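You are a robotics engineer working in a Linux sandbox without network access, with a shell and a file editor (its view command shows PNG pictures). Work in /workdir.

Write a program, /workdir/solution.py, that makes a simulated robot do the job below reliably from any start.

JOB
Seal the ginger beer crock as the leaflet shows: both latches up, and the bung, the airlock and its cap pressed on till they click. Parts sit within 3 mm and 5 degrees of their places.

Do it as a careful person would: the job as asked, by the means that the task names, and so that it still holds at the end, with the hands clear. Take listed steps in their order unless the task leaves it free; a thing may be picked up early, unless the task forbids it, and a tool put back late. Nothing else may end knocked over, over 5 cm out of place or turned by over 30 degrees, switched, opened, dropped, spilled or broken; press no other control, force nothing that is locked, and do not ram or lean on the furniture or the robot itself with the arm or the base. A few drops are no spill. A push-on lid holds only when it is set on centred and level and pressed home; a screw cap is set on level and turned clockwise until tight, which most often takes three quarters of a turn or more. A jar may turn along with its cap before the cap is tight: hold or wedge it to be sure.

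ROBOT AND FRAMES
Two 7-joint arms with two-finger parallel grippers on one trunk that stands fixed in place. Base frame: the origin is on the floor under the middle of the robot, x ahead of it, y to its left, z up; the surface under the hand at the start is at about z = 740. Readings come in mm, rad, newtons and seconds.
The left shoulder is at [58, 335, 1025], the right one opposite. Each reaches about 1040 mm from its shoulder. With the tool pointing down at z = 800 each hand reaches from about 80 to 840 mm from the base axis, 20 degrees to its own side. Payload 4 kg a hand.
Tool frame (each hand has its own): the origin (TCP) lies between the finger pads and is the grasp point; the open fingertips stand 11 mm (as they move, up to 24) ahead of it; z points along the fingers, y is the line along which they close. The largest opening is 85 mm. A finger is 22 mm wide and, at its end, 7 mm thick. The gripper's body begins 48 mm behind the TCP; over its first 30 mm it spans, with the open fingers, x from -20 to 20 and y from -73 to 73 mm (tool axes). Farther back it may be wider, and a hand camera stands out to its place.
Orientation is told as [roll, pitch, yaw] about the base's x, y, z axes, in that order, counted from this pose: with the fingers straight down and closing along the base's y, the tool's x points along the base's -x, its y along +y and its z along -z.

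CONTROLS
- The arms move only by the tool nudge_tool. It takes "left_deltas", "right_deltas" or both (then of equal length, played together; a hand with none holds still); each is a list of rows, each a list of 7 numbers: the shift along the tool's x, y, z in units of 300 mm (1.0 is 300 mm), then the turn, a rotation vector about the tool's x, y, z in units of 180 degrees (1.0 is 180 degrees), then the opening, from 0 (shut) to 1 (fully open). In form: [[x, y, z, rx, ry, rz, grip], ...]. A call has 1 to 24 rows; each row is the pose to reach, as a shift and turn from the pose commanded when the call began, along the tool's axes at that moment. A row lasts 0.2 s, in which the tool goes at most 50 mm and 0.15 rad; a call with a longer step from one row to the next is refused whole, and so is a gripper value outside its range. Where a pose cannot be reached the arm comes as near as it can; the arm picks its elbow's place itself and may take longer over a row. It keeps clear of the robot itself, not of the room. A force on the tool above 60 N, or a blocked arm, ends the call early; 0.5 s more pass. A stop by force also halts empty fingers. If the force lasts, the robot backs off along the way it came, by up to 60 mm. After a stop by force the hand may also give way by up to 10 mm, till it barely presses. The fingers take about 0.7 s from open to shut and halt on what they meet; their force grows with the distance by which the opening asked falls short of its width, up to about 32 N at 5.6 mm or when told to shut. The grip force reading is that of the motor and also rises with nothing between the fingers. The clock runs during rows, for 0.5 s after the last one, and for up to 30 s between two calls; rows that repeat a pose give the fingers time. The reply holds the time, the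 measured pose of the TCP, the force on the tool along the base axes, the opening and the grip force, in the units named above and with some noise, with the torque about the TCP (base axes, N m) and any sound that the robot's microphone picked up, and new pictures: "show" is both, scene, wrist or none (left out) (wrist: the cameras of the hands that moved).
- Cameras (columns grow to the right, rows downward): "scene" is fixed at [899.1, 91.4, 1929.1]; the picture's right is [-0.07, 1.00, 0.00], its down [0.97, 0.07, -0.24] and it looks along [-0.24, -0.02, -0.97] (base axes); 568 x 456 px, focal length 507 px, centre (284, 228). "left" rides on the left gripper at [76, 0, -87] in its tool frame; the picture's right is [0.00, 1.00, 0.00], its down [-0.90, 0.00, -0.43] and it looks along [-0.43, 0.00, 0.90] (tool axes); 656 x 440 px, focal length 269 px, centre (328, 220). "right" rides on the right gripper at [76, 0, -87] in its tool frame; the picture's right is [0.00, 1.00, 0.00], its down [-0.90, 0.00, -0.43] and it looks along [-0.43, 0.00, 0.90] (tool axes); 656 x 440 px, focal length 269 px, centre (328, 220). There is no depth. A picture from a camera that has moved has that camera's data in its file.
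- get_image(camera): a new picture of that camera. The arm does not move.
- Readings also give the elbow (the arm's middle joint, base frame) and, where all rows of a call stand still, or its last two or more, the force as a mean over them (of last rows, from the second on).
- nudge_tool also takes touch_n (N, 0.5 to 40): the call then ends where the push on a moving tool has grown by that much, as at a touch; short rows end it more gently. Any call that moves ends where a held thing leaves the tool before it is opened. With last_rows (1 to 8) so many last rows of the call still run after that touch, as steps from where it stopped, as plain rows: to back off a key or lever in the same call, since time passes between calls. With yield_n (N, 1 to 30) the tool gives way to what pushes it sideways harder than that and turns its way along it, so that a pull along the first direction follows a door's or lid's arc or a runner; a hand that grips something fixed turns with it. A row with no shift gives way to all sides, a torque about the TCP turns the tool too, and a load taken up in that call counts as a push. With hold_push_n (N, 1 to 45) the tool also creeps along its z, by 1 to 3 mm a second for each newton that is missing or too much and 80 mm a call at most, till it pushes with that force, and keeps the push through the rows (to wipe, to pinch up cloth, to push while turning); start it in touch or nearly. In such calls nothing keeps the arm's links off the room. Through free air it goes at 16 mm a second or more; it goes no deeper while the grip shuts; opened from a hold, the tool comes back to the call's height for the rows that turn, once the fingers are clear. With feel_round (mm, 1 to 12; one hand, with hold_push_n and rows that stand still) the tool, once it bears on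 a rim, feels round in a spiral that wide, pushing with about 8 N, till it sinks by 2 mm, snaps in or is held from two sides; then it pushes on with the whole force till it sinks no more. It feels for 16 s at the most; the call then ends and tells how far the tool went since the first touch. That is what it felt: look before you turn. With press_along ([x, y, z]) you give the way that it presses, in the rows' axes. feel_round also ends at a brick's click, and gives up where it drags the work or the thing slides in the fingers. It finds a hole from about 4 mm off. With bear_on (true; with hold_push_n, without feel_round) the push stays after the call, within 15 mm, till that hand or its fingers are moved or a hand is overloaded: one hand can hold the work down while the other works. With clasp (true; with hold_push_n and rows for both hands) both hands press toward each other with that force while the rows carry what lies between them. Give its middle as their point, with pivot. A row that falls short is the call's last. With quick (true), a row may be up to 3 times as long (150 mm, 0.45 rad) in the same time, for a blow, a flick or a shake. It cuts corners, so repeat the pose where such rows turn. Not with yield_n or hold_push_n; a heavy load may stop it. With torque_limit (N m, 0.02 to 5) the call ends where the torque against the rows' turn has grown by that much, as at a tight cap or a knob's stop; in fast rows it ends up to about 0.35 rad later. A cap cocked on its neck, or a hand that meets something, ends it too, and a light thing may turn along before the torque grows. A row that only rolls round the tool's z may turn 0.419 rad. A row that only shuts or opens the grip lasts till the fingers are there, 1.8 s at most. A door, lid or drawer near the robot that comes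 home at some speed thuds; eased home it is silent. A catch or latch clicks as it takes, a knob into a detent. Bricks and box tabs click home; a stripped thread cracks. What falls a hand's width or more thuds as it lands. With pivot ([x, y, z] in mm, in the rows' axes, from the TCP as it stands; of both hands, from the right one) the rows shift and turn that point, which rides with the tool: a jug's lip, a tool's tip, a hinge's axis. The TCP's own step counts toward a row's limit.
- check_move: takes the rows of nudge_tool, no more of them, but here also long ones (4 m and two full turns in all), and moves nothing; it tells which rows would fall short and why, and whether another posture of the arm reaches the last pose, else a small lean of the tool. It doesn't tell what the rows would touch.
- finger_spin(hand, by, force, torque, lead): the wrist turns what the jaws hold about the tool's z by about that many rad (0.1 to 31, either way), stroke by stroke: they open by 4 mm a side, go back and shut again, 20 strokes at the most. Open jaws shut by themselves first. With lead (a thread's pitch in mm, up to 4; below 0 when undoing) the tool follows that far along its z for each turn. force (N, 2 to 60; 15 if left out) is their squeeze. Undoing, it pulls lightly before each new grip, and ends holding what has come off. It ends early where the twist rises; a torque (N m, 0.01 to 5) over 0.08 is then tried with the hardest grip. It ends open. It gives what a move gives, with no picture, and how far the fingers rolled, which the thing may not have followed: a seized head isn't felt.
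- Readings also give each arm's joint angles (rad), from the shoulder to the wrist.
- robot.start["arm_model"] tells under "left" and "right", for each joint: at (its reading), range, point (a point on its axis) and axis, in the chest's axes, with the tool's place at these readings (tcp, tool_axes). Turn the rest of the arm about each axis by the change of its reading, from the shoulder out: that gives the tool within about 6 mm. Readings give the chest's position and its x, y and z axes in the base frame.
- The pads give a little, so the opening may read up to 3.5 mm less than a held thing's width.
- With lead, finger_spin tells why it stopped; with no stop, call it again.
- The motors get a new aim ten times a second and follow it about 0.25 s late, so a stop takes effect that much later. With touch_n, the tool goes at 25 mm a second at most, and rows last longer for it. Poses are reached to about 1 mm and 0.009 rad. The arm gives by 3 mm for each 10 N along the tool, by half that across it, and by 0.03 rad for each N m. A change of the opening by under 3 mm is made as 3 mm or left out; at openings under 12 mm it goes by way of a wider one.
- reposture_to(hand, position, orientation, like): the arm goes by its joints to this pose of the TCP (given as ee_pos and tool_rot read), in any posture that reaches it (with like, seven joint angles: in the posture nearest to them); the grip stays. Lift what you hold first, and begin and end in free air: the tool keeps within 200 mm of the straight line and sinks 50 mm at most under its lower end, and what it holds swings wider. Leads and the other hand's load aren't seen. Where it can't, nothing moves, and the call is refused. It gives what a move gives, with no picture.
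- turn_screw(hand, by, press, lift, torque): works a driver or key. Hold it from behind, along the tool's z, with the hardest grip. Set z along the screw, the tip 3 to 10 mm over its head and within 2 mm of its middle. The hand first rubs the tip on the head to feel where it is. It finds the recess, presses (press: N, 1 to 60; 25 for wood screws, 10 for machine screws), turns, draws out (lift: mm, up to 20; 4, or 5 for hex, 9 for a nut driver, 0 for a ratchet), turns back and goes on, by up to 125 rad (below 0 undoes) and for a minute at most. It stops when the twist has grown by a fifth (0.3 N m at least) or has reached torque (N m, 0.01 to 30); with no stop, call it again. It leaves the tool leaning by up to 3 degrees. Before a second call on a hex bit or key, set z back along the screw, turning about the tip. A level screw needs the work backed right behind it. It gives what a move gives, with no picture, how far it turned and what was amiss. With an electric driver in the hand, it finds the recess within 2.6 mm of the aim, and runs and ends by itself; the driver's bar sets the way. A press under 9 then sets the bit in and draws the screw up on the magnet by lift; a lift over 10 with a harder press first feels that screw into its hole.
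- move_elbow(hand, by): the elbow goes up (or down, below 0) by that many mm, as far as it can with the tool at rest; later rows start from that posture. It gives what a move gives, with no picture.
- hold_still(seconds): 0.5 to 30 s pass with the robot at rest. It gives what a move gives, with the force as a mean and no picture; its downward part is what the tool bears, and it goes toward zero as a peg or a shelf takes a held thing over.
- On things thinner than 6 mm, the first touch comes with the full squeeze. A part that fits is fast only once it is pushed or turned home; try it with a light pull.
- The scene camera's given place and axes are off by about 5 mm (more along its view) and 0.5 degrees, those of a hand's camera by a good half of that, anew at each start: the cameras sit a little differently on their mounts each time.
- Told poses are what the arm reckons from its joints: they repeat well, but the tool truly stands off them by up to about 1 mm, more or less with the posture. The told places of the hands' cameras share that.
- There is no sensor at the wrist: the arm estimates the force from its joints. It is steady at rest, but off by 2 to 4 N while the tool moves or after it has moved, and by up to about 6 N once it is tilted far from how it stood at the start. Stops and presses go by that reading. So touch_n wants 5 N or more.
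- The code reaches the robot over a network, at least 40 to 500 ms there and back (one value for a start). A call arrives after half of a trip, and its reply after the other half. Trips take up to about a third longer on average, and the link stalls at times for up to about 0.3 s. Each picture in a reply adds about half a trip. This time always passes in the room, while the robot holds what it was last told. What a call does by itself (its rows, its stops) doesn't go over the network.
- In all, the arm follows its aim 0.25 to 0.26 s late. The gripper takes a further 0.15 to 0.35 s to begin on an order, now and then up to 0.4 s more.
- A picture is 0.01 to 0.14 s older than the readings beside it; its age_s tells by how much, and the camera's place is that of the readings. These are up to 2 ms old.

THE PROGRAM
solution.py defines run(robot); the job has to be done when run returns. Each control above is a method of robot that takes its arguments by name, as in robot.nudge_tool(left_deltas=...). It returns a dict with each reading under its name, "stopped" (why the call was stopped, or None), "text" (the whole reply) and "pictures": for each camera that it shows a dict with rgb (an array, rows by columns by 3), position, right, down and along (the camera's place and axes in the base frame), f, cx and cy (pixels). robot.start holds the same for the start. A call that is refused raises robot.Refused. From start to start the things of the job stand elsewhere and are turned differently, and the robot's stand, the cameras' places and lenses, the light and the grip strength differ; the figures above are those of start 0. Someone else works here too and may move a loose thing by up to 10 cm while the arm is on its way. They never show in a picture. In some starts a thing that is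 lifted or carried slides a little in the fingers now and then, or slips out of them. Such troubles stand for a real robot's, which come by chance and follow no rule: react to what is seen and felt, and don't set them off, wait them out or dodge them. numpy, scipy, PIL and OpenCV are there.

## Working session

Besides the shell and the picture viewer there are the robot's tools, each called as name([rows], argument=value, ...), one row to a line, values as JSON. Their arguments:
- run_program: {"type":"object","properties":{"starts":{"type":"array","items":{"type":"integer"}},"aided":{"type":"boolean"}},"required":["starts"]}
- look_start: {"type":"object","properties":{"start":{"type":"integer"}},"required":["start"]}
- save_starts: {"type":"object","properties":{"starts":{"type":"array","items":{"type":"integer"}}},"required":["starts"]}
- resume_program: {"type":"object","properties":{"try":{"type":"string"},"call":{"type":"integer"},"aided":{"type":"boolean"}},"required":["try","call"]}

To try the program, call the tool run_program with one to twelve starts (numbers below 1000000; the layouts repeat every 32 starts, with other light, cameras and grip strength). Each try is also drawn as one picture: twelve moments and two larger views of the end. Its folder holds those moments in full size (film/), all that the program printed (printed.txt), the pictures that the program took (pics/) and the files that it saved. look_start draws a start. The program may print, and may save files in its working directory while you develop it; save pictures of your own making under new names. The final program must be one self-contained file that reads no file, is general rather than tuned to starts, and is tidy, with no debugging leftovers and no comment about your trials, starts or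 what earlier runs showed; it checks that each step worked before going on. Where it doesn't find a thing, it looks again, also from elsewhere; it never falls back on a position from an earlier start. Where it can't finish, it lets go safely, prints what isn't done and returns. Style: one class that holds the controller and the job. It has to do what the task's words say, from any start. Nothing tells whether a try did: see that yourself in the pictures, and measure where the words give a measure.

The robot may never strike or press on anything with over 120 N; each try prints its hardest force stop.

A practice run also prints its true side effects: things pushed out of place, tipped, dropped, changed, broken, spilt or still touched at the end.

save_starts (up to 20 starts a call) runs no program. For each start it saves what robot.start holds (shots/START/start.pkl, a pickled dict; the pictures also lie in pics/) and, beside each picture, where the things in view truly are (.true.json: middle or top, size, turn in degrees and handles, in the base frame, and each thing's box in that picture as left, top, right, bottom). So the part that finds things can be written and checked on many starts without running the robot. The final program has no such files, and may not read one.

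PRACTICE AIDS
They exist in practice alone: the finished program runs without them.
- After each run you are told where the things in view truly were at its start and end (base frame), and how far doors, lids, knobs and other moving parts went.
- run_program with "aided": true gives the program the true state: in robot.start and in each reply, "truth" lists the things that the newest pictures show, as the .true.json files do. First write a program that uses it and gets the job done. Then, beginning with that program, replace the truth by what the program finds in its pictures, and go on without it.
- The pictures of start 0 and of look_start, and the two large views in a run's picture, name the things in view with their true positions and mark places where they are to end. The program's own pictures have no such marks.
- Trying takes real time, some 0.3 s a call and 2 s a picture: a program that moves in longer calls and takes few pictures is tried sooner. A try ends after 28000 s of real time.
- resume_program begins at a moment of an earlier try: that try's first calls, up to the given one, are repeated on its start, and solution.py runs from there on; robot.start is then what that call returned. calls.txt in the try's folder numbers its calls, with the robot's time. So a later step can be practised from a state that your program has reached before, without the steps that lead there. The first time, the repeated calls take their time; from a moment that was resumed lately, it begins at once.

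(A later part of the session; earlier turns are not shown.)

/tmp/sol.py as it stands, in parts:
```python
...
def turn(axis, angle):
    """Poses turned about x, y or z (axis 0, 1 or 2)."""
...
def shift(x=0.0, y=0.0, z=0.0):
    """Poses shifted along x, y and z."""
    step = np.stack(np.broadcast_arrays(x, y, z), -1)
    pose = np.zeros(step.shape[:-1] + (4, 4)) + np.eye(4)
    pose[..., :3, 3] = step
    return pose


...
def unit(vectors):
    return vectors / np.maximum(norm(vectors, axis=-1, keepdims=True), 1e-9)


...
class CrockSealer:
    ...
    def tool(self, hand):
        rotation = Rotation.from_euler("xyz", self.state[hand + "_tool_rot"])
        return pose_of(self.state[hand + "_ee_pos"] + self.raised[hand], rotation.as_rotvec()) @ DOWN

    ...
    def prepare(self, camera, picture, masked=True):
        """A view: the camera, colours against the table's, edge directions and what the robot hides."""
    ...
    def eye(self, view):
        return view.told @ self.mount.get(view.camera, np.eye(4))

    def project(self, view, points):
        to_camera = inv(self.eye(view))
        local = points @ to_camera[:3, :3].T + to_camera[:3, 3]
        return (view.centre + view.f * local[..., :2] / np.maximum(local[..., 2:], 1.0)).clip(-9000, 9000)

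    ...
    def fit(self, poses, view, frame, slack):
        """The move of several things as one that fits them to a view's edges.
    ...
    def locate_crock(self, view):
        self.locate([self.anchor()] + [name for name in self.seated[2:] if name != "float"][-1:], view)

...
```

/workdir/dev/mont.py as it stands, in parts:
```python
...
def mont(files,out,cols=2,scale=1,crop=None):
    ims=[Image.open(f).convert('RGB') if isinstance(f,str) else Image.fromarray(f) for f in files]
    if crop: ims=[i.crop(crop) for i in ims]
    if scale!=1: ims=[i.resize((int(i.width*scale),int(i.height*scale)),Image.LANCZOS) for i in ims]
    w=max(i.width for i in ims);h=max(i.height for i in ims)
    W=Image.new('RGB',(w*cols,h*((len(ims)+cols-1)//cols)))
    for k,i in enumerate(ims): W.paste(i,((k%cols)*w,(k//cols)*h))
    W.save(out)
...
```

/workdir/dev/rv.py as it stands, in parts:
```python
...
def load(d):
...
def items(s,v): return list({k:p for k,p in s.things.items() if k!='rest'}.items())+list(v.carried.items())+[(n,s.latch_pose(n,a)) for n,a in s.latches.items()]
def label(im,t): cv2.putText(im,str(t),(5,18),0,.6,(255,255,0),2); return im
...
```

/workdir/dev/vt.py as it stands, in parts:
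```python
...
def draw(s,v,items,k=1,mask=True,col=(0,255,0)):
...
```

```bash
cd /workdir && cat src/d_vis.py && cat src/c_ctl.py
```

```text
    # ------------------------------------------------------------------ pictures

    def look(self, camera):
        return self.prepare(camera, self.robot.get_image(camera=camera)["pictures"][camera])

    def prepare(self, camera, picture, masked=True):
        """A view: the camera, colours against the table's, edge directions and what the robot hides."""
        axes = Rotation.from_matrix(np.transpose([picture[key] for key in ("right", "down", "along")]))
        smooth = cv2.GaussianBlur(np.asarray(picture["rgb"], np.float32), (0, 0), 0.8) + 10
        logs = np.log(smooth)
        view = Record(camera=camera, told=pose_of(picture["position"] + self.raised[camera], axes.as_rotvec()),
                      picture=picture, smooth=smooth, f=picture["f"],
                      centre=np.array([picture["cx"], picture["cy"]]) - 0.5)
        view.carried = {held.name: self.tool(hand) @ held.pose for hand, held in self.held.items() if held}
        view.free = self.unhidden(view) if masked else np.ones(logs.shape[:2], np.float32)

        across, down = (cv2.Sobel(logs, -1, *order, scale=1 / 8) for order in ((1, 0), (0, 1)))
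        energy = (across ** 2 + down ** 2).sum(-1)
        energy += 5 * np.median(energy) + 0.025 ** 2
        view.edges = np.dstack([(across ** 2 - down ** 2).sum(-1) / energy, 2 * (across * down).sum(-1) / energy])
        view.edges *= view.free[..., None]

        view.colour = logs @ np.float32([[1, 0, 1 / 3], [-1, -1, 1 / 3], [0, 1, 1 / 3]])
        spots = self.project(view, self.table_grid(15.0, TABLE)[8:-8, 8:-8].reshape(-1, 3))
        table = self.sample(view.colour, spots[self.sample(view.free, spots) > 0.9])
        if len(table) < 30:
            table = view.colour[view.free > 0]
        greyness = norm(table[:, :2] - np.median(table[:, :2], 0), axis=1)
        view.colour -= np.median(table[greyness <= np.median(greyness)], 0)
        return view

    def unhidden(self, view):
        """One where the view is clear of the robot, else zero."""
        free = np.ones(view.smooth.shape[:2], np.float32)
        for hand in HANDS:
            if hand == view.camera:
                half, tip = self.width(hand) / 2, fingertip(self.width(hand))
                finger = [(11.5, half, half + 9, tip + 1), (11.5, half, half + 9, tip - 38)]
                links = [(12, half, half + 17, tip - 35), (21, 8 + half / 2, 70, tip - 78),
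                         (19, half, half + 25, tip - 55)]
                palm = [(31, 0, 45, -66), (31, 0, 45, -80), (-30, 0, 45, -62)]
                for piece, side in itertools.product((finger, links, palm), (1, -1)):
                    corners = np.array([(sign * x, side * y, z) for x, *ys, z in piece for y in ys for sign in (1, -1)])
                    spots = self.project(view, apply(self.tool(hand), corners))
                    cv2.fillConvexPoly(free, cv2.convexHull(spots.round().astype(np.int32)), 0)
                balls = self.link_balls(self.frames(self.arms[hand], self.joints(hand)))[:3]
            else:
                frames = self.frames(self.arms[hand], self.joints(hand))
                balls = np.vstack([self.link_balls(frames), self.carry(frames[7], self.hand_balls(self.width(hand)))])
            depths = apply(inv(view.told), balls[:, :3])[:, 2]
            for spot, radius, depth in zip(self.project(view, balls[:, :3]), balls[:, 3], depths):
                if depth > 2 * radius:
                    cv2.circle(free, spot.round().astype(int).tolist(), int(1.25 * view.f * radius / depth), 0, -1)
        free[:2] = free[-2:] = free[:, :2] = free[:, -2:] = 0
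        return cv2.erode(free, np.ones((3, 3)))

    def eye(self, view):
        return view.told @ self.mount.get(view.camera, np.eye(4))

    def project(self, view, points):
        to_camera = inv(self.eye(view))
        local = points @ to_camera[:3, :3].T + to_camera[:3, 3]
        return (view.centre + view.f * local[..., :2] / np.maximum(local[..., 2:], 1.0)).clip(-9000, 9000)

    @staticmethod
    def sample(image, spots):
        """Values of an image at pixel places; zero outside it."""
        count = spots[..., 0].size
        flat = np.resize(spots.astype(np.float32), (count // 1024 + 1, 1024, 2))
        values = cv2.remap(image, flat, None, cv2.INTER_LINEAR).reshape((-1,) + image.shape[2:])
        return values[:count].reshape(spots.shape[:-1] + image.shape[2:])

    @staticmethod
    def table_grid(pitch, height):
        """Points over all of the table that the arms can reach."""
        return np.stack(np.meshgrid(np.arange(200, 1130, pitch), np.arange(-720, 721, pitch), height,
                                    indexing="ij"), -1)[:, :, 0]

    @staticmethod
    def likeness(name, colours):
        mean, spread = np.float32(COLOURS[name])
        return np.exp(-0.25 * (((colours - mean) / spread) ** 2).sum(-1))

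    @staticmethod
    def blocked(points, eye, solids):
        """Which points the solids hide from an eye."""
        hidden = np.zeros(len(points), bool)
        for pose, half, bore in solids:
            start = apply(inv(pose), points)
            ray = apply(inv(pose), eye[None]) - start + 1e-9
            flat = slice(0 if bore is None else -1, None)
            cuts = (np.multiply.outer([[-1], [1]], half[flat] - 0.8) - start[:, flat]) / ray[:, flat]
            enter, leave = hinge(cuts.min(0).max(1)), np.minimum(cuts.max(0).min(1), 1)
            inside = enter < leave
            if bore is not None:
                start, ray = start[:, :2], ray[:, :2]
                nearest = np.clip(-(start * ray).sum(1) / (ray ** 2).sum(1), enter, leave)
                radii = norm(start + np.array([nearest, enter, leave])[..., None] * ray, axis=-1)
                inside &= (radii[0] < half[0] - 0.8) & (radii.max(0) > bore + 0.8 * (bore > 0))
            hidden |= inside
        return hidden

    @staticmethod
    def contour(name, eye):
        """Points on a thing's edges and the steps between them, for an eye in the thing's frame."""
        points, steps, lines = [], [], []
        if name in CIRCLES:
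            close = norm(eye) < 200
            for radius, height, facing in CIRCLES[name] + FINE_CIRCLES.get(name, []) * int(close):
                outward = circle(1.0, 0.0, int(radius) + 16)
                rim = radius * outward + height * UP
                shows = ((eye - rim) * outward).sum(1) * facing * (eye[2] - height) <= 0
                points.append(rim[shows])
                steps.append(np.cross(UP, outward[shows]) * radius * 2 * np.pi / len(rim))
            for radius, _, low, high in STACKS[name]:
                if norm(eye[:2]) > radius:
                    for side in (1, -1):
                        angle = np.arctan2(eye[1], eye[0]) + side * np.arccos(radius / norm(eye[:2]))
                        lines.append([(radius * np.cos(angle), radius * np.sin(angle), z) for z in (low, high)])
        elif name == "fingers":
            lines = np.vstack([FINGER_EDGES, FINGER_EDGES * [1, -1, 1]])
        elif name in LATCHES:
            corners = [(0, -13, 12), (0, -13, 60), (0, 13, 60), (0, 13, 12)]
            lines = zip(corners, corners[1:])
        else:
            corners = np.array([(-1, -1, 0), (1, -1, 0), (1, 1, 0), (-1, 1, 0), (-1, -1, 0)]) / 2
            if name in BOXES:
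                faces = [(corners + UP) * size for size in BOXES[name]]
            else:
                faces = [apply(turn(0, np.pi / 2 - BOARD.lean), (corners + [0, 0.5, 0]) * [BOARD.width, BOARD.length, 0])]
            lines = [line for face in faces for line in zip(face, face[1:])]
        for a, b in lines:
            step = np.subtract(b, a)
            count = int(np.sqrt(norm(step)) * 1.6) + 1
            points.append(a + np.outer(np.arange(count) + 0.5, step / count))
            steps.append(np.tile(step / count, (count, 1)))
        return np.vstack(points), np.vstack(steps)

    def outline(self, name, pose, view):
        """The edges of a thing that a view should show: points, normals and lengths in the picture."""
        eye = self.eye(view)[:3, 3]
        points, steps = self.contour(name, apply(inv(pose), eye[None])[0])
        points, steps = apply(pose, points), steps @ pose[:3, :3].T
        spots = self.project(view, points)
        along = self.project(view, points + steps / 2) - self.project(view, points - steps / 2)
        solids = self.solids(skip=(name, "airlock") if name == "float" else (name,)) + [
            solid for other, carried in view.carried.items() if other != name for solid in self.shape(other, carried)]
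        own = self.blocked(points, eye, self.shape(name, pose) if name in CIRCLES else [])
        shown = ~own & ~self.blocked(points, eye, solids) & (self.sample(view.free, spots) > 0.9)
        return Record(points=points[shown], normals=unit(along[shown]) @ [[0, -1], [1, 0]],
                      lengths=norm(along[shown], axis=1), share=shown.sum() / max((~own).sum(), 1))

    def backing(self, outlines, view, offsets):
        """How well the view's edges bear out some outlines, shifted by each offset: from 0 to 1."""
        points, normals, lengths = (np.concatenate([vars(outline)[key] for outline in outlines])
                                    for key in ("points", "normals", "lengths"))
        x, y = normals.T
        wanted = np.stack([x * x - y * y, 2 * x * y], 1) * lengths[:, None]
        found = self.sample(view.edges, self.project(view, points + offsets[:, None]))
        return np.einsum("opc,pc->o", found, wanted) / (lengths.sum() + 15)

    def match(self, name, poses, view, offsets):
        """The backing of each pose of a thing at each offset, and how much of each pose is in view."""
        outlines = [self.outline(name, pose, view) for pose in poses]
        return (np.array([self.backing([outline], view, offsets) for outline in outlines]),
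                np.array([outline.share for outline in outlines]))

    def trace(self, name, pose, view, reach):
        """Pair a thing's edge points with the sharpest edges within so many pixels of them."""
        outline = self.outline(name, pose, view)
        span = np.arange(-reach - 0.5, reach + 0.51, 0.25)
        spots = self.project(view, outline.points)[:, None] + span[:, None] * outline.normals[:, None]
        profile = self.sample(view.smooth, spots)
        profile /= profile.mean(1, keepdims=True) + 1
        slope = norm(profile[:, 4:] - profile[:, :-4], axis=-1)
        peak = np.zeros(slope.shape, bool)
        peak[:, 1:-1] = (slope[:, 1:-1] >= slope[:, :-2]) & (slope[:, 1:-1] >= slope[:, 2:])
        best = (peak * np.sqrt(slope) * np.exp(-(span[2:-2] / reach) ** 2)).argmax(1)
        rows = np.arange(len(best))
        sharpness = slope[rows, best] * peak[rows, best]
        weights = np.sqrt(np.minimum(outline.lengths / 4, 1)) * sharpness ** 2 / (sharpness ** 2 + 0.05 ** 2)
        return Record(view=view, points=apply(inv(pose), outline.points), spots=spots[rows, best + 2],
                      normals=outline.normals * weights[:, None])

    def misfit(self, traces, pose):
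        """How far, in weighted pixels, the traced edges lie from those of a pose."""
        return np.concatenate([((self.project(trace.view, apply(pose, trace.points)) - trace.spots)
                                * trace.normals).sum(1) for trace in traces])

    def fit(self, poses, view, frame, slack):
        """The move of several things as one that fits them to a view's edges.

        slack: how far they may be expected to shift along and turn about the frame's axes.
        """
        slack = np.array(slack, float)
        free, values = np.flatnonzero(slack), np.zeros(np.count_nonzero(slack))

        def move(values):
            change = np.zeros(6)
            change[free] = values * slack[free]
            return frame @ pose_of(change[:3], change[3:]) @ inv(frame)

        def residuals(values):
            return np.concatenate([values] + [self.misfit([traces[name]], move(values) @ pose)
                                              for name, pose in poses.items()])

        for reach in (3.0, 2.0, 1.5):
            traces = {name: self.trace(name, move(values) @ pose, view, reach) for name, pose in poses.items()}
            values = least_squares(residuals, values, loss="soft_l1", f_scale=0.5, max_nfev=8).x
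        return move(values)

    # ------------------------------------------------------------------ moving

    @staticmethod
    def other(hand):
        return HANDS[hand == "left"]

    def joints(self, hand):
        return np.array(self.state[hand + "_joint angles"], float)

    def width(self, hand):
        return self.state[hand + "_gripper_width"]

    def tool(self, hand):
        rotation = Rotation.from_euler("xyz", self.state[hand + "_tool_rot"])
        return pose_of(self.state[hand + "_ee_pos"] + self.raised[hand], rotation.as_rotvec()) @ DOWN

    def note(self, reply):
        """Take in a reply; gives why the call was stopped, if it was."""
        self.state = reply
        self.heard += " ".join(line for line in reply["text"].splitlines() if "heard" in line)
        return reply["stopped"]

    def glide(self, hand, *tools, pace=40.0, **options):
        """Move the tool along straight lines, by at most pace mm a row."""
        path = [self.aim[hand]]
        for tool in tools:
            origin = path[-1]
            offset, rotation = step_of(inv(origin) @ tool)
            rows = int(max(norm(offset) / pace, norm(rotation) / 0.14)) + 1
            path += [origin @ pose_of(offset * i / rows, rotation * i / rows) for i in range(1, rows + 1)]
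        for first in range(1, len(path), 24):
            stopped = self.play(hand, path[first:first + 24], **options)
            if stopped:
                return stopped
        return None

    def play(self, hand, tools, **options):
        """One call of the arm, with a row for each tool pose; gives why it was stopped, if it was."""
        steps = [step_of(inv(self.aim[hand]) @ tool) for tool in tools]
        rows = [[*(offset / 300).tolist(), *(rotation / np.pi).tolist(), self.opening[hand] / FULL_OPEN]
                for offset, rotation in steps]
        stopped = self.note(self.robot.nudge_tool(**{hand + "_deltas": rows}, **options))
        self.aim[hand] = self.tool(hand) if stopped or "hold_push_n" in options else tools[-1]
        return stopped

    def stay(self, hand, rows, **options):
        return self.play(hand, [self.aim[hand]] * rows, **options)

    def set_opening(self, hand, opening):
        self.opening[hand] = float(min(opening, FULL_OPEN))
        self.stay(hand, 2)

    def swing(self, hand, goal, tool=None):
        """One straight move of the joints, in halves where it is long or the tool's way is curved."""
        start = self.joints(hand)
        tools = self.frames(self.arms[hand], np.linspace(start, goal, 9))[:, 7]
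        way, change = tools[:, :3, 3], np.abs(goal - start).max()
        direct = (norm(way - np.linspace(way[0], way[-1], 9), axis=1).max() < 110
                  and way[:, 2].min() > way[[0, -1], 2].min() - 25 and change < 1.6)
        if direct:
            tool = tools[-1] if tool is None else tool
            with warnings.catch_warnings():
                warnings.simplefilter("ignore")
                angles = Rotation.from_matrix((tool @ DOWN)[:3, :3]).as_euler("xyz")
            try:
                stopped = self.note(self.robot.reposture_to(
                    hand=hand, position=(tool[:3, 3] - self.raised[hand]).tolist(), orientation=angles.tolist(),
                    like=goal.tolist()))
                self.aim[hand] = self.tool(hand) if stopped else tool
            except self.robot.Refused as refusal:
                stopped = str(refusal) if change < 0.25 else None
                direct = False
            if stopped:
                raise InterruptedError(stopped)
        if not direct:
            self.swing(hand, (start + goal) / 2)
            self.swing(hand, goal, tool)

    def travel(self, plan):
        """Bring a hand to the first pose of a plan."""
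        if not plan:
            raise InterruptedError("the arms have no room to move")
        hand = plan.hand
        self.park(self.other(hand))
        *corners, goal = self.route(hand, self.polish(hand, plan.angles, plan.tools[0]))
        for corner in corners:
            self.swing(hand, corner)
        self.swing(hand, goal, plan.tools[0])

    def park(self, hand):
        if hand in self.parked and np.abs(self.joints(hand) - self.parked[hand]).max() > 0.1:
            for corner in self.route(hand, self.parked[hand]):
                self.swing(hand, corner)

    def lookout(self, hand, heading, lean):
        """A plan that holds the hand high up in front of its shoulder, leaning toward a heading."""
        arm = self.arms[hand]
        wrists = shift(np.array([340, 370, 400]), arm.side * 280, 1420)
        tools = wrists @ turn(2, heading) @ turn(1, -lean) @ shift(z=-arm.lengths[2]) @ turn(2, np.pi) @ DOWN
        return self.choose(hand, tools[:, None], np.array([0, 2, 4]))
```

```bash
cd /workdir && cat t41.py && cat t40.py && cat t29.py && cat dev/rv.py && cat dev/wrap.py && cat mk.sh ls.sh lg.sh
```

```text
# does the airlock's own outline predict the float's offset?
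from dev.rv import *
import re
from multiprocessing import Pool
def one(d):
    L=open(d+'/log.txt').read(); k=re.findall(r'#(\d+) hold float',L)
    if len(k)<4: return
    start,S=load(d[5:]); i=int(k[-1]); T=S[i+2]['T']; res=np.subtract(T['float']['centre'],T['airlock']['centre'])
    if abs(res[2]-11)>2: return
    out=[]; I=[]
    s1,v1=at(start,S,i+1); hand=[h for h,v in s1.held.items() if v][0]; A=s1.tool(hand); ax=m.unit(A[:2,0]); ay=m.unit(A[:2,1]); t=lambda v: np.array([np.dot(v[:2],ax),np.dot(v[:2],ay)])
    aimed=s1.things['airlock'][:3,3].copy(); fl=mid('float',A@s1.held[hand].pose)
    for j in (i-1,i,i+1):
        s,v=at(start,S,j); s.held=s1.held; s.locate_crock(v); p=s.things['airlock']; joint=t(p[:3,3]-fl)
        sight=(p-s.eye(v))[:3,3]; frame=m.shift(*p[:3,3])@m.turn(2,np.arctan2(sight[1],sight[0]))
        c=s.fit({'airlock':p},v,frame,(.7,1.5,0,0,0,0))@p
        out+=[*joint,*t(c[:3,3]-fl)]
        if j>=i:
            P=s.project(v,(p@[0,0,60,1])[None,:3])[0].astype(int); im=draw(s,v,[('airlock',c)],mask=False); im=np.pad(im,((90,90),(90,90),(0,0)))[P[1]+10:P[1]+170,P[0]+10:P[0]+170]; I.append(label(cv2.resize(im,(300,300)),d[-2:]))
    return np.r_[t(res),out],I
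if __name__=='__main__':
    D=sorted(sum((glob.glob('runs/'+a) for a in sys.argv[1:]),[])); O=[r for r in Pool(2).map(one,D,1) if r]; R=np.array([o[0] for o in O]); print(len(R),'res',R[:,:2].mean(0).round(2),R[:,:2].std(0).round(2))
    for n,name in enumerate(['peek joint','peek own','over joint','over own','release joint','release own']):
        E=R[:,:2]+R[:,2+2*n:4+2*n]; print(name,E.mean(0).round(2),E.std(0).round(2))
    mont(sum((o[1] for o in O[-9:]),[]),'m.png',6,1)
# float error budget in the tool's axes: hold error, lid error, airlock off lid, result
from dev.rv import *
import re
R=[]
for d in sorted(sum((glob.glob('runs/'+a) for a in sys.argv[1:]),[])):
    L=open(d+'/log.txt').read(); k=re.findall(r'#(\d+) hold float .*? d (\S+) \S+ (\S+) .*?err (\S+) (\S+) (\S+)',L)
    if len(k)<4: continue
    S=pickle.load(open(d+'/shots.pkl','rb')); i=int(k[-1][0]); x=S[i]; hand=[h for h,v in x['snap']['held'].items() if v][0]; A=x['snap']['aim'][hand]
    ax=m.unit(A[:2,0]); ay=m.unit(A[:2,1]); t=lambda v: np.array([np.dot(v[:2],ax),np.dot(v[:2],ay)])
    lid=re.search(r'#%d locate lid.* err (\S+) (\S+) '%i,L); lid=np.array(lid.groups(),float); h=np.array(k[-1][3:],float)
    T=S[i+2]['T']; off=np.subtract(T['airlock']['centre'],T['lid']['centre']); res=np.subtract(T['float']['centre'],T['airlock']['centre'])
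    R.append(np.r_[t(h),t(lid),t(off),t(res)]); lean=np.degrees(np.arccos(-A[2,2]))
    print(d[14:],hand[0],'%2.0f'%lean,'hold',t(h).round(1),'z',h[2],'lid',t(lid).round(1),'air',t(off).round(1),'res',t(res).round(1),' '.join(f'{a[1]}/{a[2]}' for a in k if abs(float(a[1]))+abs(float(a[2]))>.1))
print(np.mean(R,0).round(2),np.std(R,0).round(2))
import pickle,glob,sys,numpy as np
for d in sorted(sum((glob.glob('runs/'+a) for a in sys.argv[1:]),[])):
    S=pickle.load(open(d+'/shots.pkl','rb')); out=[]; last=None
    for i,x in enumerate(S):
        T=x['T']
        if 'float' in T and 'airlock' in T and 920<T['float']['centre'][2]<955 and np.hypot(*np.subtract(T['float']['centre'],T['airlock']['centre'])[:2])<8:
            held=[h.name[0] for h in x['snap']['held'].values() if h]
            e=tuple(int(a) for a in np.subtract(T['float']['centre'],T['airlock']['centre']))+(T['float']['tilt'],T['airlock']['tilt'])
            if e!=last: out.append(f'{i}{"".join(held)}:{e}'); last=e
    if out: print(d[5:],' '.join(out).replace(', ',','))
from dev.vt import *
import copy
m=load_sol()
def load(d):
    d=glob.glob('/workdir/runs/'+d)[0]
    S=pickle.load(open(d+'/shots.pkl','rb')); start=pickle.load(open(d+'/start.pkl','rb'))
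    for x in S: x['pic']['rgb']=cv2.imdecode(x['pic']['rgb'],-1)
    if 'calibrated' in S[0]['snap']:
        import re,os
        f='/tmp/mt_'+os.path.basename(d)
        if not os.path.exists(f):
            MT={}; RA=make(m,start).raised
            for k in re.finditer(r'\[(\d+) t\d+\] calibrate (\w+)',open(d+'/log.txt').read()):
                I=[i for i,x in enumerate(S) if x['n']<=int(k[1])][-6:]
                s,_=at(start,S,I[0]); s.mount={}; s.fit_mount(k[2],[mkview(s,S[i]) for i in I]); MT.update(s.mount); RA[k[2]]=s.raised[k[2]]
            pickle.dump((MT,RA),open(f,'wb'))
        MT,RA=pickle.load(open(f,'rb'))
        for x in S: x['snap'].update(mount=MT,raised=RA)
    return start,S
def at(start,S,i):
    [S[i]["snap"].get("let_go_at",{}).pop(n,None) for n in S[i]["snap"]["seated"]]
    s=make(m,start); vars(s).update(copy.deepcopy(S[i]['snap'])); s.mount={k:v for k,v in s.mount.items() if v.ndim==2}; return s,mkview(s,S[i])
def items(s,v): return list({k:p for k,p in s.things.items() if k!='rest'}.items())+list(v.carried.items())+[(n,s.latch_pose(n,a)) for n,a in s.latches.items()]
def label(im,t): cv2.putText(im,str(t),(5,18),0,.6,(255,255,0),2); return im
def mid(n,p): return (p@[0,0,m.STACKS[n][-1][3]/2,1])[:3]
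if __name__=='__main__':
    I=[]; k=1; raw=False
    for a in sys.argv[1:]:
        if '_' in a: start,S=load(a); continue
        if a=='raw': raw=not raw; continue
        s,v=at(start,S,int(a)); I.append(label(draw(s,v,[] if raw else items(s,v),mask=False),a))
    mont(I,'m.png',3 if len(I)>4 else 2,.9 if len(I)>4 else 1.2)


# ---------------------------------------------------------------- development wrapper
import pickle as _pickle, time as _time, traceback as _tb
_NAMES={'stoneware crock':'crock','sealing ring':'ring','crock lid':'lid','rubber bung':'bung','airlock':'airlock','airlock float':'float','airlock cap':'cap','wooden parts block':'block'}
class _Proxy:
    def __init__(s,robot):
        s._r=robot; s.start=robot.start; s.Refused=robot.Refused; s.T={}; s.n=0; s.log=open('log.txt','w'); s._note(robot.start); s.t=0; s.last=None
    def _note(s,rep):
        t=rep.get('truth')
        if t:
            for x in (t['things'] if isinstance(t,dict) else t): s.T[_NAMES.get(x['name'],x['name'])]=x
    def say(s,*a): print(f'[{s.n} t{s.t:.0f}]',*a,file=s.log,flush=True)
    def __getattr__(s,k):
        f=getattr(s._r,k)
        def g(**kw):
            rep=f(**kw); s.n+=1; s._note(rep); s.t=rep.get('t',s.t); s.last=rep
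            if k!='get_image':
                h='left' if ('left_deltas' in kw or kw.get('hand')=='left') else 'right'
                o={a:b for a,b in kw.items() if a in('touch_n','hold_push_n','feel_round')}
                hd=[l for l in rep['text'].splitlines() if 'heard' in l]
                F=np.round(rep[h+'_force']).astype(int).tolist()
                if o or hd or rep['stopped'] or np.abs(F).max()>9: s.say('  ',k[:5],h[0],o or '',np.round(rep[h+'_ee_pos'],1).tolist(),'F',F,'w',rep[h+'_gripper_width'],hd or '',(rep['stopped'] or '')[:90])
            return rep
        return g
def _f(a,d=1): return ' '.join(f'{x:.{d}f}' for x in np.ravel(a))
class _Dev(CrockSealer):
    def __init__(s,robot):
        super().__init__(robot); s.shots=[]; s.say=robot.say
    def snap(s): return _pickle.loads(_pickle.dumps({k:v for k,v in vars(s).items() if k in('opening','aim','held','mount','raised','things','seated','let_go_at','upset','latches','surveyed','parked','free_y','heard')}))
    def prepare(s,camera,picture,masked=True):
        v=super().prepare(camera,picture,masked); v.id=len(s.shots)
        if not masked: return v
        s.shots.append(dict(tag='',n=s.robot.n,cam=camera,pic=picture,rep={k:x for k,x in s.state.items() if k not in('pictures','arm_model','truth')},T=dict(s.robot.T),snap=s.snap())); return v
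    def err(s,name,pose):
        t=s.robot.T.get(name)
        if not t or name not in STACKS: return ''
        e=(pose@[0,0,STACKS[name][-1][3]/2,1])[:3]-t['centre']
        return f"err {_f(e)} tilt {np.degrees(np.arccos(np.clip(pose[2,2],-1,1))):.1f}/{t['tilt']}"
    def agree(s,*a,**k):
        r=super().agree(*a,**k); s.sc=getattr(s,'sc',[])[-3:]+[r.score]; return r
    def match(s,*a):
        r=super().match(*a); s.lm=r[0].max(); return r
    def take_in(s,name,views):
        r=super().take_in(name,views); s.say('take_in',name,f'{r:.2f}',_f(s.things[name][:3,3],0) if name in s.things else None,s.err(name,s.things[name]) if name in s.things else ''); return r
    def locate(s,names,view,*a,**k):
        r=0
        try: r=super().locate(names,view,*a,**k); return r
        finally: s.say(f'#{view.id} locate',' '.join(names),f'{r:.2f}',_f(s.pose(names[0])[:3,3]),s.err(names[0],s.pose(names[0])) or s.err('lid',s.things['lid']))
    def check_hold(s,hand,view):
        old=s.held[hand].pose
        try: return super().check_hold(hand,view)
        finally:
            h=s.held[hand]; t=s.robot.T.get(h.name); s.shots[view.id]['tag']='hold'
            tr=_f((inv(s.tool(hand))@np.append(t['centre'],1))[:3]) if t else ''
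            s.say(f'#{view.id} hold',h.name,_f(getattr(s,'lm',0),2),'d',_f((h.pose-old)[:3,3]),'w',s.width(hand),s.err(h.name,s.tool(hand)@h.pose),'true',tr)
    def calibrate(s,hand):
        try: return super().calibrate(hand)
        finally: s.say('calibrate',hand,_f(step_of(s.mount.get(hand,np.eye(4)))[0]),_f(np.degrees(step_of(s.mount.get(hand,np.eye(4)))[1]),2),'dz',_f(s.raised[hand][2]),s.err('crock',s.things['crock']))
    def confirm(s,name,hand,*a):
        try: return super().confirm(name,hand,*a)
        finally: s.say(f'#{len(s.shots)-1} confirm',name,_f(s.sc[-1:]+[getattr(s,'lt',0)],2),s.err(name,s.things[name]) if name in s.things else '')
    def latch_angle(s,name,view):
        r=super().latch_angle(name,view); s.say(f'#{view.id} latch',name,f'{np.degrees(r):.0f} {s.sc[-1]:.2f}',[(k,v['now']) for k,v in s.robot.T.items() if 'latch' in k]); return r
    def tint(s,*a):
        r=super().tint(*a); s.lt=r; return r
    def place(s,hand):
        name=s.held[hand].name; s.dropped=getattr(s,'dropped',set())
        s.todrop=name in _CFG.get('drop',()) and name not in s.dropped; s.dropped.add(name)
        try: return super().place(hand)
        finally: s.todrop=False
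    def travel(s,plan):
        if getattr(s,'todrop',False) and s.held[plan.hand]:
            s.todrop=False; h=plan.hand; s.park(s.other(h)); name=s.held[h].name
            R=[s.joints(h)]+s.route(h,s.polish(h,plan.angles,plan.tools[0]))
            f=np.random.default_rng(int(abs(s.aim[h][0,3])*10)+_CFG.get('seed',0)).uniform(*_CFG.get('f',(0,1)))*(len(R)-1)
            for c in R[1:int(f)+1]: s.swing(h,c)
            k=min(int(f),len(R)-2); s.swing(h,R[k]+(R[k+1]-R[k])*(f-k))
            w=s.opening[h]; s.say('DROP',name,f'{f/(len(R)-1):.2f}',_f((s.tool(h)@s.held[h].pose)[:3,3],0))
            s.set_opening(h,min(s.width(h)+25,85)); s.set_opening(h,w); s.look('scene'); t=s.robot.T[name]; s.say('   lands',t['centre'],t['tilt'])
            raise InterruptedError('let fall for practice')
        return super().travel(plan)
    def pick(s,name,plan):
        s.say('pick',name,plan.hand,f'cost {plan.cost:.1f} lean {np.degrees(np.arccos(-plan.grip[2,2])):.0f} open {plan.opening}'); return super().pick(name,plan)
    def recover(s,*a,**k):
        s.say('recover',''.join(_tb.format_exc().splitlines()[-1:])); return super().recover(*a,**k)
    def do(s,step):
        s.say('=====',step,f'cpu {_time.process_time():.0f}'); return super().do(step)
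def run(robot):
    p=_Proxy(robot)
    if _CFG.get('resume'):
        d,i=_CFG['resume']; d='/workdir/runs/'+d; p.start={**_pickle.load(open(d+'/start.pkl','rb')),**{k:v for k,v in robot.start.items() if k!='arm_model'}}
    s=_Dev(p)
    if _CFG.get('resume'):
        x=_pickle.load(open(d+'/shots.pkl','rb'))[i]; vars(s).update(x['snap']); p.T={**x['T'],**p.T}; s.aim={h:s.tool(h) for h in HANDS}
        s.let_go_at.update({n:np.array(p.T[n]['centre'])+30 for n in x['snap'].get('fallen',())})
        [s.let_go_at.pop(n,None) for n in s.seated]
        global STEPS
        STEPS=STEPS[STEPS.index(_CFG['step']):]
        if _CFG.get("recover"):
            try: s.recover(STEPS[0],True)
            except InterruptedError as e: s.say("EXC",e)
    try: exec(_CFG['do'],dict(globals(),s=s,p=p)) if 'do' in _CFG else s.run()
    except Exception: s.say(_tb.format_exc()); print("CRASH",_tb.format_exc().splitlines()[-1])
    finally:
        s.say('END cpu',_time.process_time())
        for x in s.shots: x['pic']=dict(x['pic'],rgb=cv2.imencode('.png',np.asarray(x['pic']['rgb']))[1])
        _pickle.dump(s.shots,open('shots.pkl','wb')); _pickle.dump({k:v for k,v in robot.start.items() if k not in('pictures','truth')},open('start.pkl','wb'))
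cd /workdir; if [ "$1" = final ]; then cat src/*.py > solution.py; else (cat src/*.py dev/wrap.py; echo "_CFG=dict($1)") > solution.py; fi; python3 -m py_compile solution.py
# short log
sh /workdir/lg.sh $1 | grep -E "=====|pick |confirm|recover|DROP|lands|EXC|END|Trace|Error|heard" | grep -v -E "snap|click" | cut -c1-125
# usage: lg.sh run_dir
grep -v -e take_in -e "recover None" /workdir/runs/$1/log.txt | sed -e "s/stopped in row [0-9]* ([a-z]* hand): //; s/the force on the tool changed.*/TOUCH/; s/{'touch_n': \([0-9]*\)}/t\1/; s/'hold_push_n': /push/; s/ tilt 0.0\/0//; s/nudge //" | cut -c1-150
```

```bash
cd /workdir && sh mk.sh "" && OMP_NUM_THREADS=1 python3 t40.py '033_*' '036_*' '037_*'
```

```text
77 r  0 hold [-0.7  0.4] z -0.3 lid [-0.8 -0.6] air [0. 0.] res [ 0.3 -1. ] 0.0/0.5
78 r 10 hold [-0.7 -0.1] z -1.7 lid [-0.2 -0.1] air [0. 0.] res [0. 0.] 0.0/1.5
79 r  0 hold [-0.4 -0.3] z -0.8 lid [-0.7 -1.2] air [0. 0.] res [0. 0.] 0.0/1.0 0.0/-0.5
80 r 10 hold [-1.1  0.6] z -1.0 lid [-0.3 -0.9] air [0. 0.] res [ 0.5 -0.9] -0.0/0.5 -0.0/0.5
82 r 10 hold [-0.1  0.5] z 0.0 lid [-0.  -0.7] air [0. 0.] res [-0.4 -1.4] 0.5/0.5
83 r  0 hold [-0.5  0.1] z -0.7 lid [ 0.7 -0.6] air [0. 0.] res [ 1.2 -0.7] -0.0/0.5 -0.5/-0.5 0.0/0.5
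84 r 10 hold [-0.5 -0.5] z -2.3 lid [ 0.3 -1.2] air [ 0.5 -0.9] res [0. 0.] -0.5/1.5
85 r 10 hold [-0.9  1. ] z -0.2 lid [-1.4  1.8] air [-0.5  0.9] res [0. 0.] -0.5/0.0
86 r 10 hold [-1.7  0.4] z -1.0 lid [-0.4 -0. ] air [0. 0.] res [ 0.5 -0.9] -0.5/1.5 -0.5/-0.5
87 r  0 hold [-2.7 -1.5] z -0.9 lid [-0.6 -0.3] air [0. 0.] res [2.2 0.1] -0.5/0.0 -0.5/-0.0 0.0/0.5
64 l 20 hold [-1. -0.] z -0.4 lid [-0.2  1. ] air [0. 0.] res [1. 2.] 0.5/0.5
65 r 10 hold [-1.7  0.4] z -0.4 lid [-0.5  0.4] air [0. 0.] res [0.7 0.7] -0.5/-0.5
66 r 10 hold [-0.4 -0.1] z -0.3 lid [-0.7 -1.3] air [0. 0.] res [ 0.3 -1. ] 0.0/0.5
67 r  0 hold [ 0.2 -0.2] z 0.7 lid [ 0.1 -0.4] air [0. 0.] res [ 0. -1.] 0.0/-0.5 0.0/-0.5 0.5/0.5
68 r  0 hold [-0.7  0.6] z -2.0 lid [-1.2  0.4] air [ 0. -1.] res [-0.  1.] -0.0/1.5
69 l 10 hold [ 0.2 -0.5] z -0.8 lid [ 0.1 -0.7] air [0. 0.] res [-0. -1.] -0.5/0.0 -0.5/0.0
70 r 10 hold [-0.5 -1. ] z 0.2 lid [-0.5 -1.4] air [0. 0.] res [ 1. -1.] 0.5/0.0
71 r  0 hold [-1.9 -0.3] z -1.7 lid [-1.4 -0.8] air [0. 0.] res [ 1. -1.] 0.0/1.0 -0.5/0.0
72 r  0 hold [-0.3  0.3] z -0.5 lid [0.7 0.1] air [0. 0.] res [1. 0.] -0.5/-0.0
73 l  0 hold [-0.1 -0.3] z -0.4 lid [0.5 0.2] air [0. 0.] res [0. 0.] 0.0/-0.5 -0.5/0.0
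74 r  0 hold [0.1 0.6] z 0.1 lid [0.5 0.2] air [0. 0.] res [0. 0.] 0.0/-0.5
75 r 20 hold [-0.1  1.8] z -0.1 lid [0.5 0.2] air [0. 0.] res [ 0.3 -1. ] 0.5/0.0
88 r  0 hold [-0.1 -0.2] z 0.2 lid [ 1.  -1.4] air [0. 0.] res [ 0.4 -2.2] -0.0/2.0 0.5/-0.0
89 r 10 hold [-0.4  0.4] z -0.5 lid [0.4 0.6] air [-0.7  0.7] res [ 1.4 -1.4] 
90 r  0 hold [-0.9 -0.7] z 0.3 lid [-0.6  1.8] air [0. 0.] res [0.5 1.9] 0.5/0.0 -1.0/-0.5
91 r 10 hold [-0.4 -0.8] z -0.1 lid [1.3 0.4] air [ 0.7 -0.7] res [0.7 2.1] -0.5/0.0 -0.5/0.0
94 r 10 hold [-0.4 -0.6] z 0.4 lid [0.2 0.4] air [0. 0.] res [1.  0.3] 0.5/0.0 -1.0/-0.5
95 r  0 hold [-0.8 -0.6] z 0.0 lid [-0.9 -0.7] air [ 0.5 -0.9] res [-0.5  0.9] 
[-0.66 -0.02 -0.15 -0.18  0.02 -0.07  0.47 -0.19] [0.66 0.68 0.68 0.85 0.25 0.38 0.59 1.05]
```

```bash
cd /workdir && cat > t42.py <<'E'
# does measuring the float's own y in the picture predict its offset?
from dev.rv import *
import re
from multiprocessing import Pool
def one(d):
    L=open(d+'/log.txt').read(); k=re.findall(r'#(\d+) hold float',L)
    if len(k)<4: return
    start,S=load(d[5:]); i=int(k[-1]); T=S[i+2]['T']; res=np.subtract(T['float']['centre'],T['airlock']['centre'])
    if abs(res[2]-11)>2: return
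    out=[]; I=[]
    s1,v1=at(start,S,i+1); hand=[h for h,v in s1.held.items() if v][0]; A=s1.tool(hand); ax=m.unit(A[:2,0]); ay=m.unit(A[:2,1]); t=lambda v: np.array([np.dot(v[:2],ax),np.dot(v[:2],ay)])
    fl=mid('float',A@s1.held[hand].pose)
    for j in (i-1,i,i+1):
        s,v=at(start,S,j); s.held=s1.held; s.locate_crock(v); p=s.things['airlock']; joint=t(p[:3,3]-fl)
        sight=(p-s.eye(v))[:3,3]; frame=m.shift(*p[:3,3])@m.turn(2,np.arctan2(sight[1],sight[0]))
        c=s.fit({'airlock':p},v,frame,(.7,1.5,0,0,0,0))@p
        vu=s.prepare(hand,v.picture,masked=False); tool=s.tool(hand); f0=tool@s.held[hand].pose
        f1=s.fit({'float':f0},vu,tool,(0,1.5,0,0,0,0))@f0; dy=t((f1-f0)[:3,3])
        out+=[*joint,*(joint-dy),*(t(c[:3,3]-fl)-dy)]
        if j==i: print(d[-2:],'res',t(res).round(1),'joint',joint.round(1),'own',t(c[:3,3]-fl).round(1),'float dy',dy.round(1))
        if j>=i and d[-2:] in('88','90','91','64','89','87'):
            P=s.project(v,(p@[0,0,80,1])[None,:3])[0].astype(int); im=draw(s,vu,[('airlock',c),('float',f0)],mask=False); im=np.pad(im,((110,110),(110,110),(0,0)))[P[1]+10:P[1]+210,P[0]+10:P[0]+210]; I.append(label(cv2.resize(im,(400,400)),d[-2:]))
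    return np.r_[t(res),out],I
if __name__=='__main__':
    D=sorted(sum((glob.glob('runs/'+a) for a in sys.argv[1:]),[])); O=[r for r in Pool(2).map(one,D,1) if r]; R=np.array([o[0] for o in O]); print(len(R),'res',R[:,:2].mean(0).round(2),R[:,:2].std(0).round(2))
    for n,name in enumerate([a+b for a in('peek ','over ','release ') for b in('joint','joint+float','own+float')]):
        E=R[:,:2]+R[:,2+2*n:4+2*n]; print(name,E.mean(0).round(2),E.std(0).round(2))
    mont(sum((o[1] for o in O),[]),'m.png',4,1)
E
OMP_NUM_THREADS=1 python3 t42.py '033_*' '036_*' '037_*'
```

```text
78 res [0. 0.] joint [ 0.3 -0.2] own [ 0.  -0.1] float dy [ 0.  -0.1]
80 res [ 0.5 -0.9] joint [-0.2 -0.4] own [-0.4 -0.2] float dy [ 0.  -0.1]
83 res [ 1.2 -0.7] joint [-0.4  0.5] own [-0.6  0.6] float dy [ 0.  -0.3]
84 res [0. 0.] joint [-0.  -0.1] own [-0.4  0.1] float dy [-0.  -0.2]
87 res [2.2 0.1] joint [-0.1  0.2] own [-0.4  0.2] float dy [-0.  1.]
64 res [1. 2.] joint [-0.1 -0.4] own [-0.3 -0.2] float dy [0.  1.1]
66 res [ 0.3 -1. ] joint [ 0.2 -0.4] own [ 0.1 -0.4] float dy [ 0.  -0.7]
68 res [-0.  1.] joint [ 0.1 -0. ] own [ 0.  -0.3] float dy [0.  0.5]
70 res [ 1. -1.] joint [-0.4 -0. ] own [-0.3  0.2] float dy [-0.  -0.2]
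72 res [1. 0.] joint [0.2 0. ] own [0.1 0.2] float dy [ 0. -0.]
74 res [0. 0.] joint [0.1 0.6] own [0.4 0.2] float dy [-0.  -0.5]
88 res [ 0.4 -2.2] joint [-0.4  0.8] own [-0.5  0.9] float dy [ 0.  -0.7]
90 res [0.5 1.9] joint [-0.3  0.2] own [-0.3  0.4] float dy [ 0.  -0.7]
94 res [1.  0.3] joint [0.  0.1] own [-0.2  0.3] float dy [-0.   0.5]
77 res [ 0.3 -1. ] joint [-0.3 -0.1] own [-0.3  0.3] float dy [-0. -0.]
79 res [0. 0.] joint [ 0.2 -0.4] own [ 0.3 -0.1] float dy [-0.  -0.7]
82 res [-0.4 -1.4] joint [0.1 0.2] own [-0.   0.2] float dy [-0.  -0.2]
85 res [0. 0.] joint [-0.4 -0.1] own [-0.7  0. ] float dy [ 0.  -0.2]
86 res [ 0.5 -0.9] joint [-0.1 -0.3] own [-0.3 -0.3] float dy [0.  0.1]
65 res [0.7 0.7] joint [0.2 0. ] own [ 0.3 -0. ] float dy [-0. -0.]
67 res [-0. -1.] joint [-0.1 -0.2] own [0.2 0.2] float dy [-0.  -0.2]
69 res [-0. -1.] joint [-0.3  0.3] own [-0.6  0.6] float dy [0.  0.1]
71 res [ 1. -1.] joint [-0.1 -0.2] own [ 0.2 -0.2] float dy [-0.  -0.1]
73 res [0. 0.] joint [-0.   0.2] own [-0.2 -0.2] float dy [-0.  -0.3]
75 res [ 0.3 -1. ] joint [0.1 0.3] own [0.1 0.6] float dy [ 0.  -0.9]
89 res [ 1.4 -1.4] joint [-0.4  0.3] own [-0.9  0.8] float dy [-0.   0.2]
91 res [0.7 2.1] joint [-0.2 -0.4] own [-0.3 -0.4] float dy [-0.   0.3]
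95 res [-0.5  0.9] joint [-0.3  0.2] own [-0.1  0. ] float dy [0.  0.2]multiprocessing.pool.RemoteTraceback: 
"""
Traceback (most recent call last):
  File "/workdir/t42.py", line 22, in one
    P=s.project(v,(p@[0,0,80,1])[None,:3])[0].astype(int); im=draw(s,vu,[('airlock',c),('float',f0)],mask=False); im=np.pad(im,((110,110),(110,110),(0,0)))[P[1]+10:P[1]+210,P[0]+10:P[0]+210]; I.append(label(cv2.resize(im,(400,400)),d[-2:]))
                                                              ~~~~^^^^^^^^^^^^^^^^^^^^^^^^^^^^^^^^^^^^^^^^^^^^^^
  File "/workdir/dev/vt.py", line 10, in draw
    im=cv2.resize(np.ascontiguousarray(v.rgb),None,fx=k,fy=k,interpolation=cv2.INTER_CUBIC)
                                       ^^^^^
AttributeError: 'types.SimpleNamespace' object has no attribute 'rgb'
"""

The above exception was the direct cause of the following exception:

Traceback (most recent call last):
  File "/workdir/t42.py", line 25, in <module>
    D=sorted(sum((glob.glob('runs/'+a) for a in sys.argv[1:]),[])); O=[r for r in Pool(2).map(one,D,1) if r]; R=np.array([o[0] for o in O]); print(len(R),'res',R[:,:2].mean(0).round(2),R[:,:2].std(0).round(2))
                                                                                  ~~~~~~~~~~~^^^^^^^^^
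AttributeError: 'types.SimpleNamespace' object has no attribute 'rgb'
```

```bash
cd /workdir && sed -i "s/im=draw(s,vu,/im=draw(s,v,/; /if j==i: print/d" t42.py && OMP_NUM_THREADS=1 python3 t42.py '033_*' '036_*' '037_*' 2>&1 | tail -12
```

```text
28 res [ 0.47 -0.19] [0.59 1.05]
peek joint [ 0.54 -0.22] [0.63 1.13]
peek joint+float [ 0.54 -0.16] [0.63 1.  ]
peek own+float [ 0.54 -0.07] [0.59 0.93]
over joint [ 0.37 -0.16] [0.58 1.01]
over joint+float [ 0.37 -0.09] [0.58 0.95]
over own+float [0.29 0.01] [0.58 0.89]
release joint [ 0.36 -0.09] [0.58 0.99]
release joint+float [ 0.36 -0.08] [0.58 0.97]
release own+float [0.3  0.01] [0.61 0.93]
```

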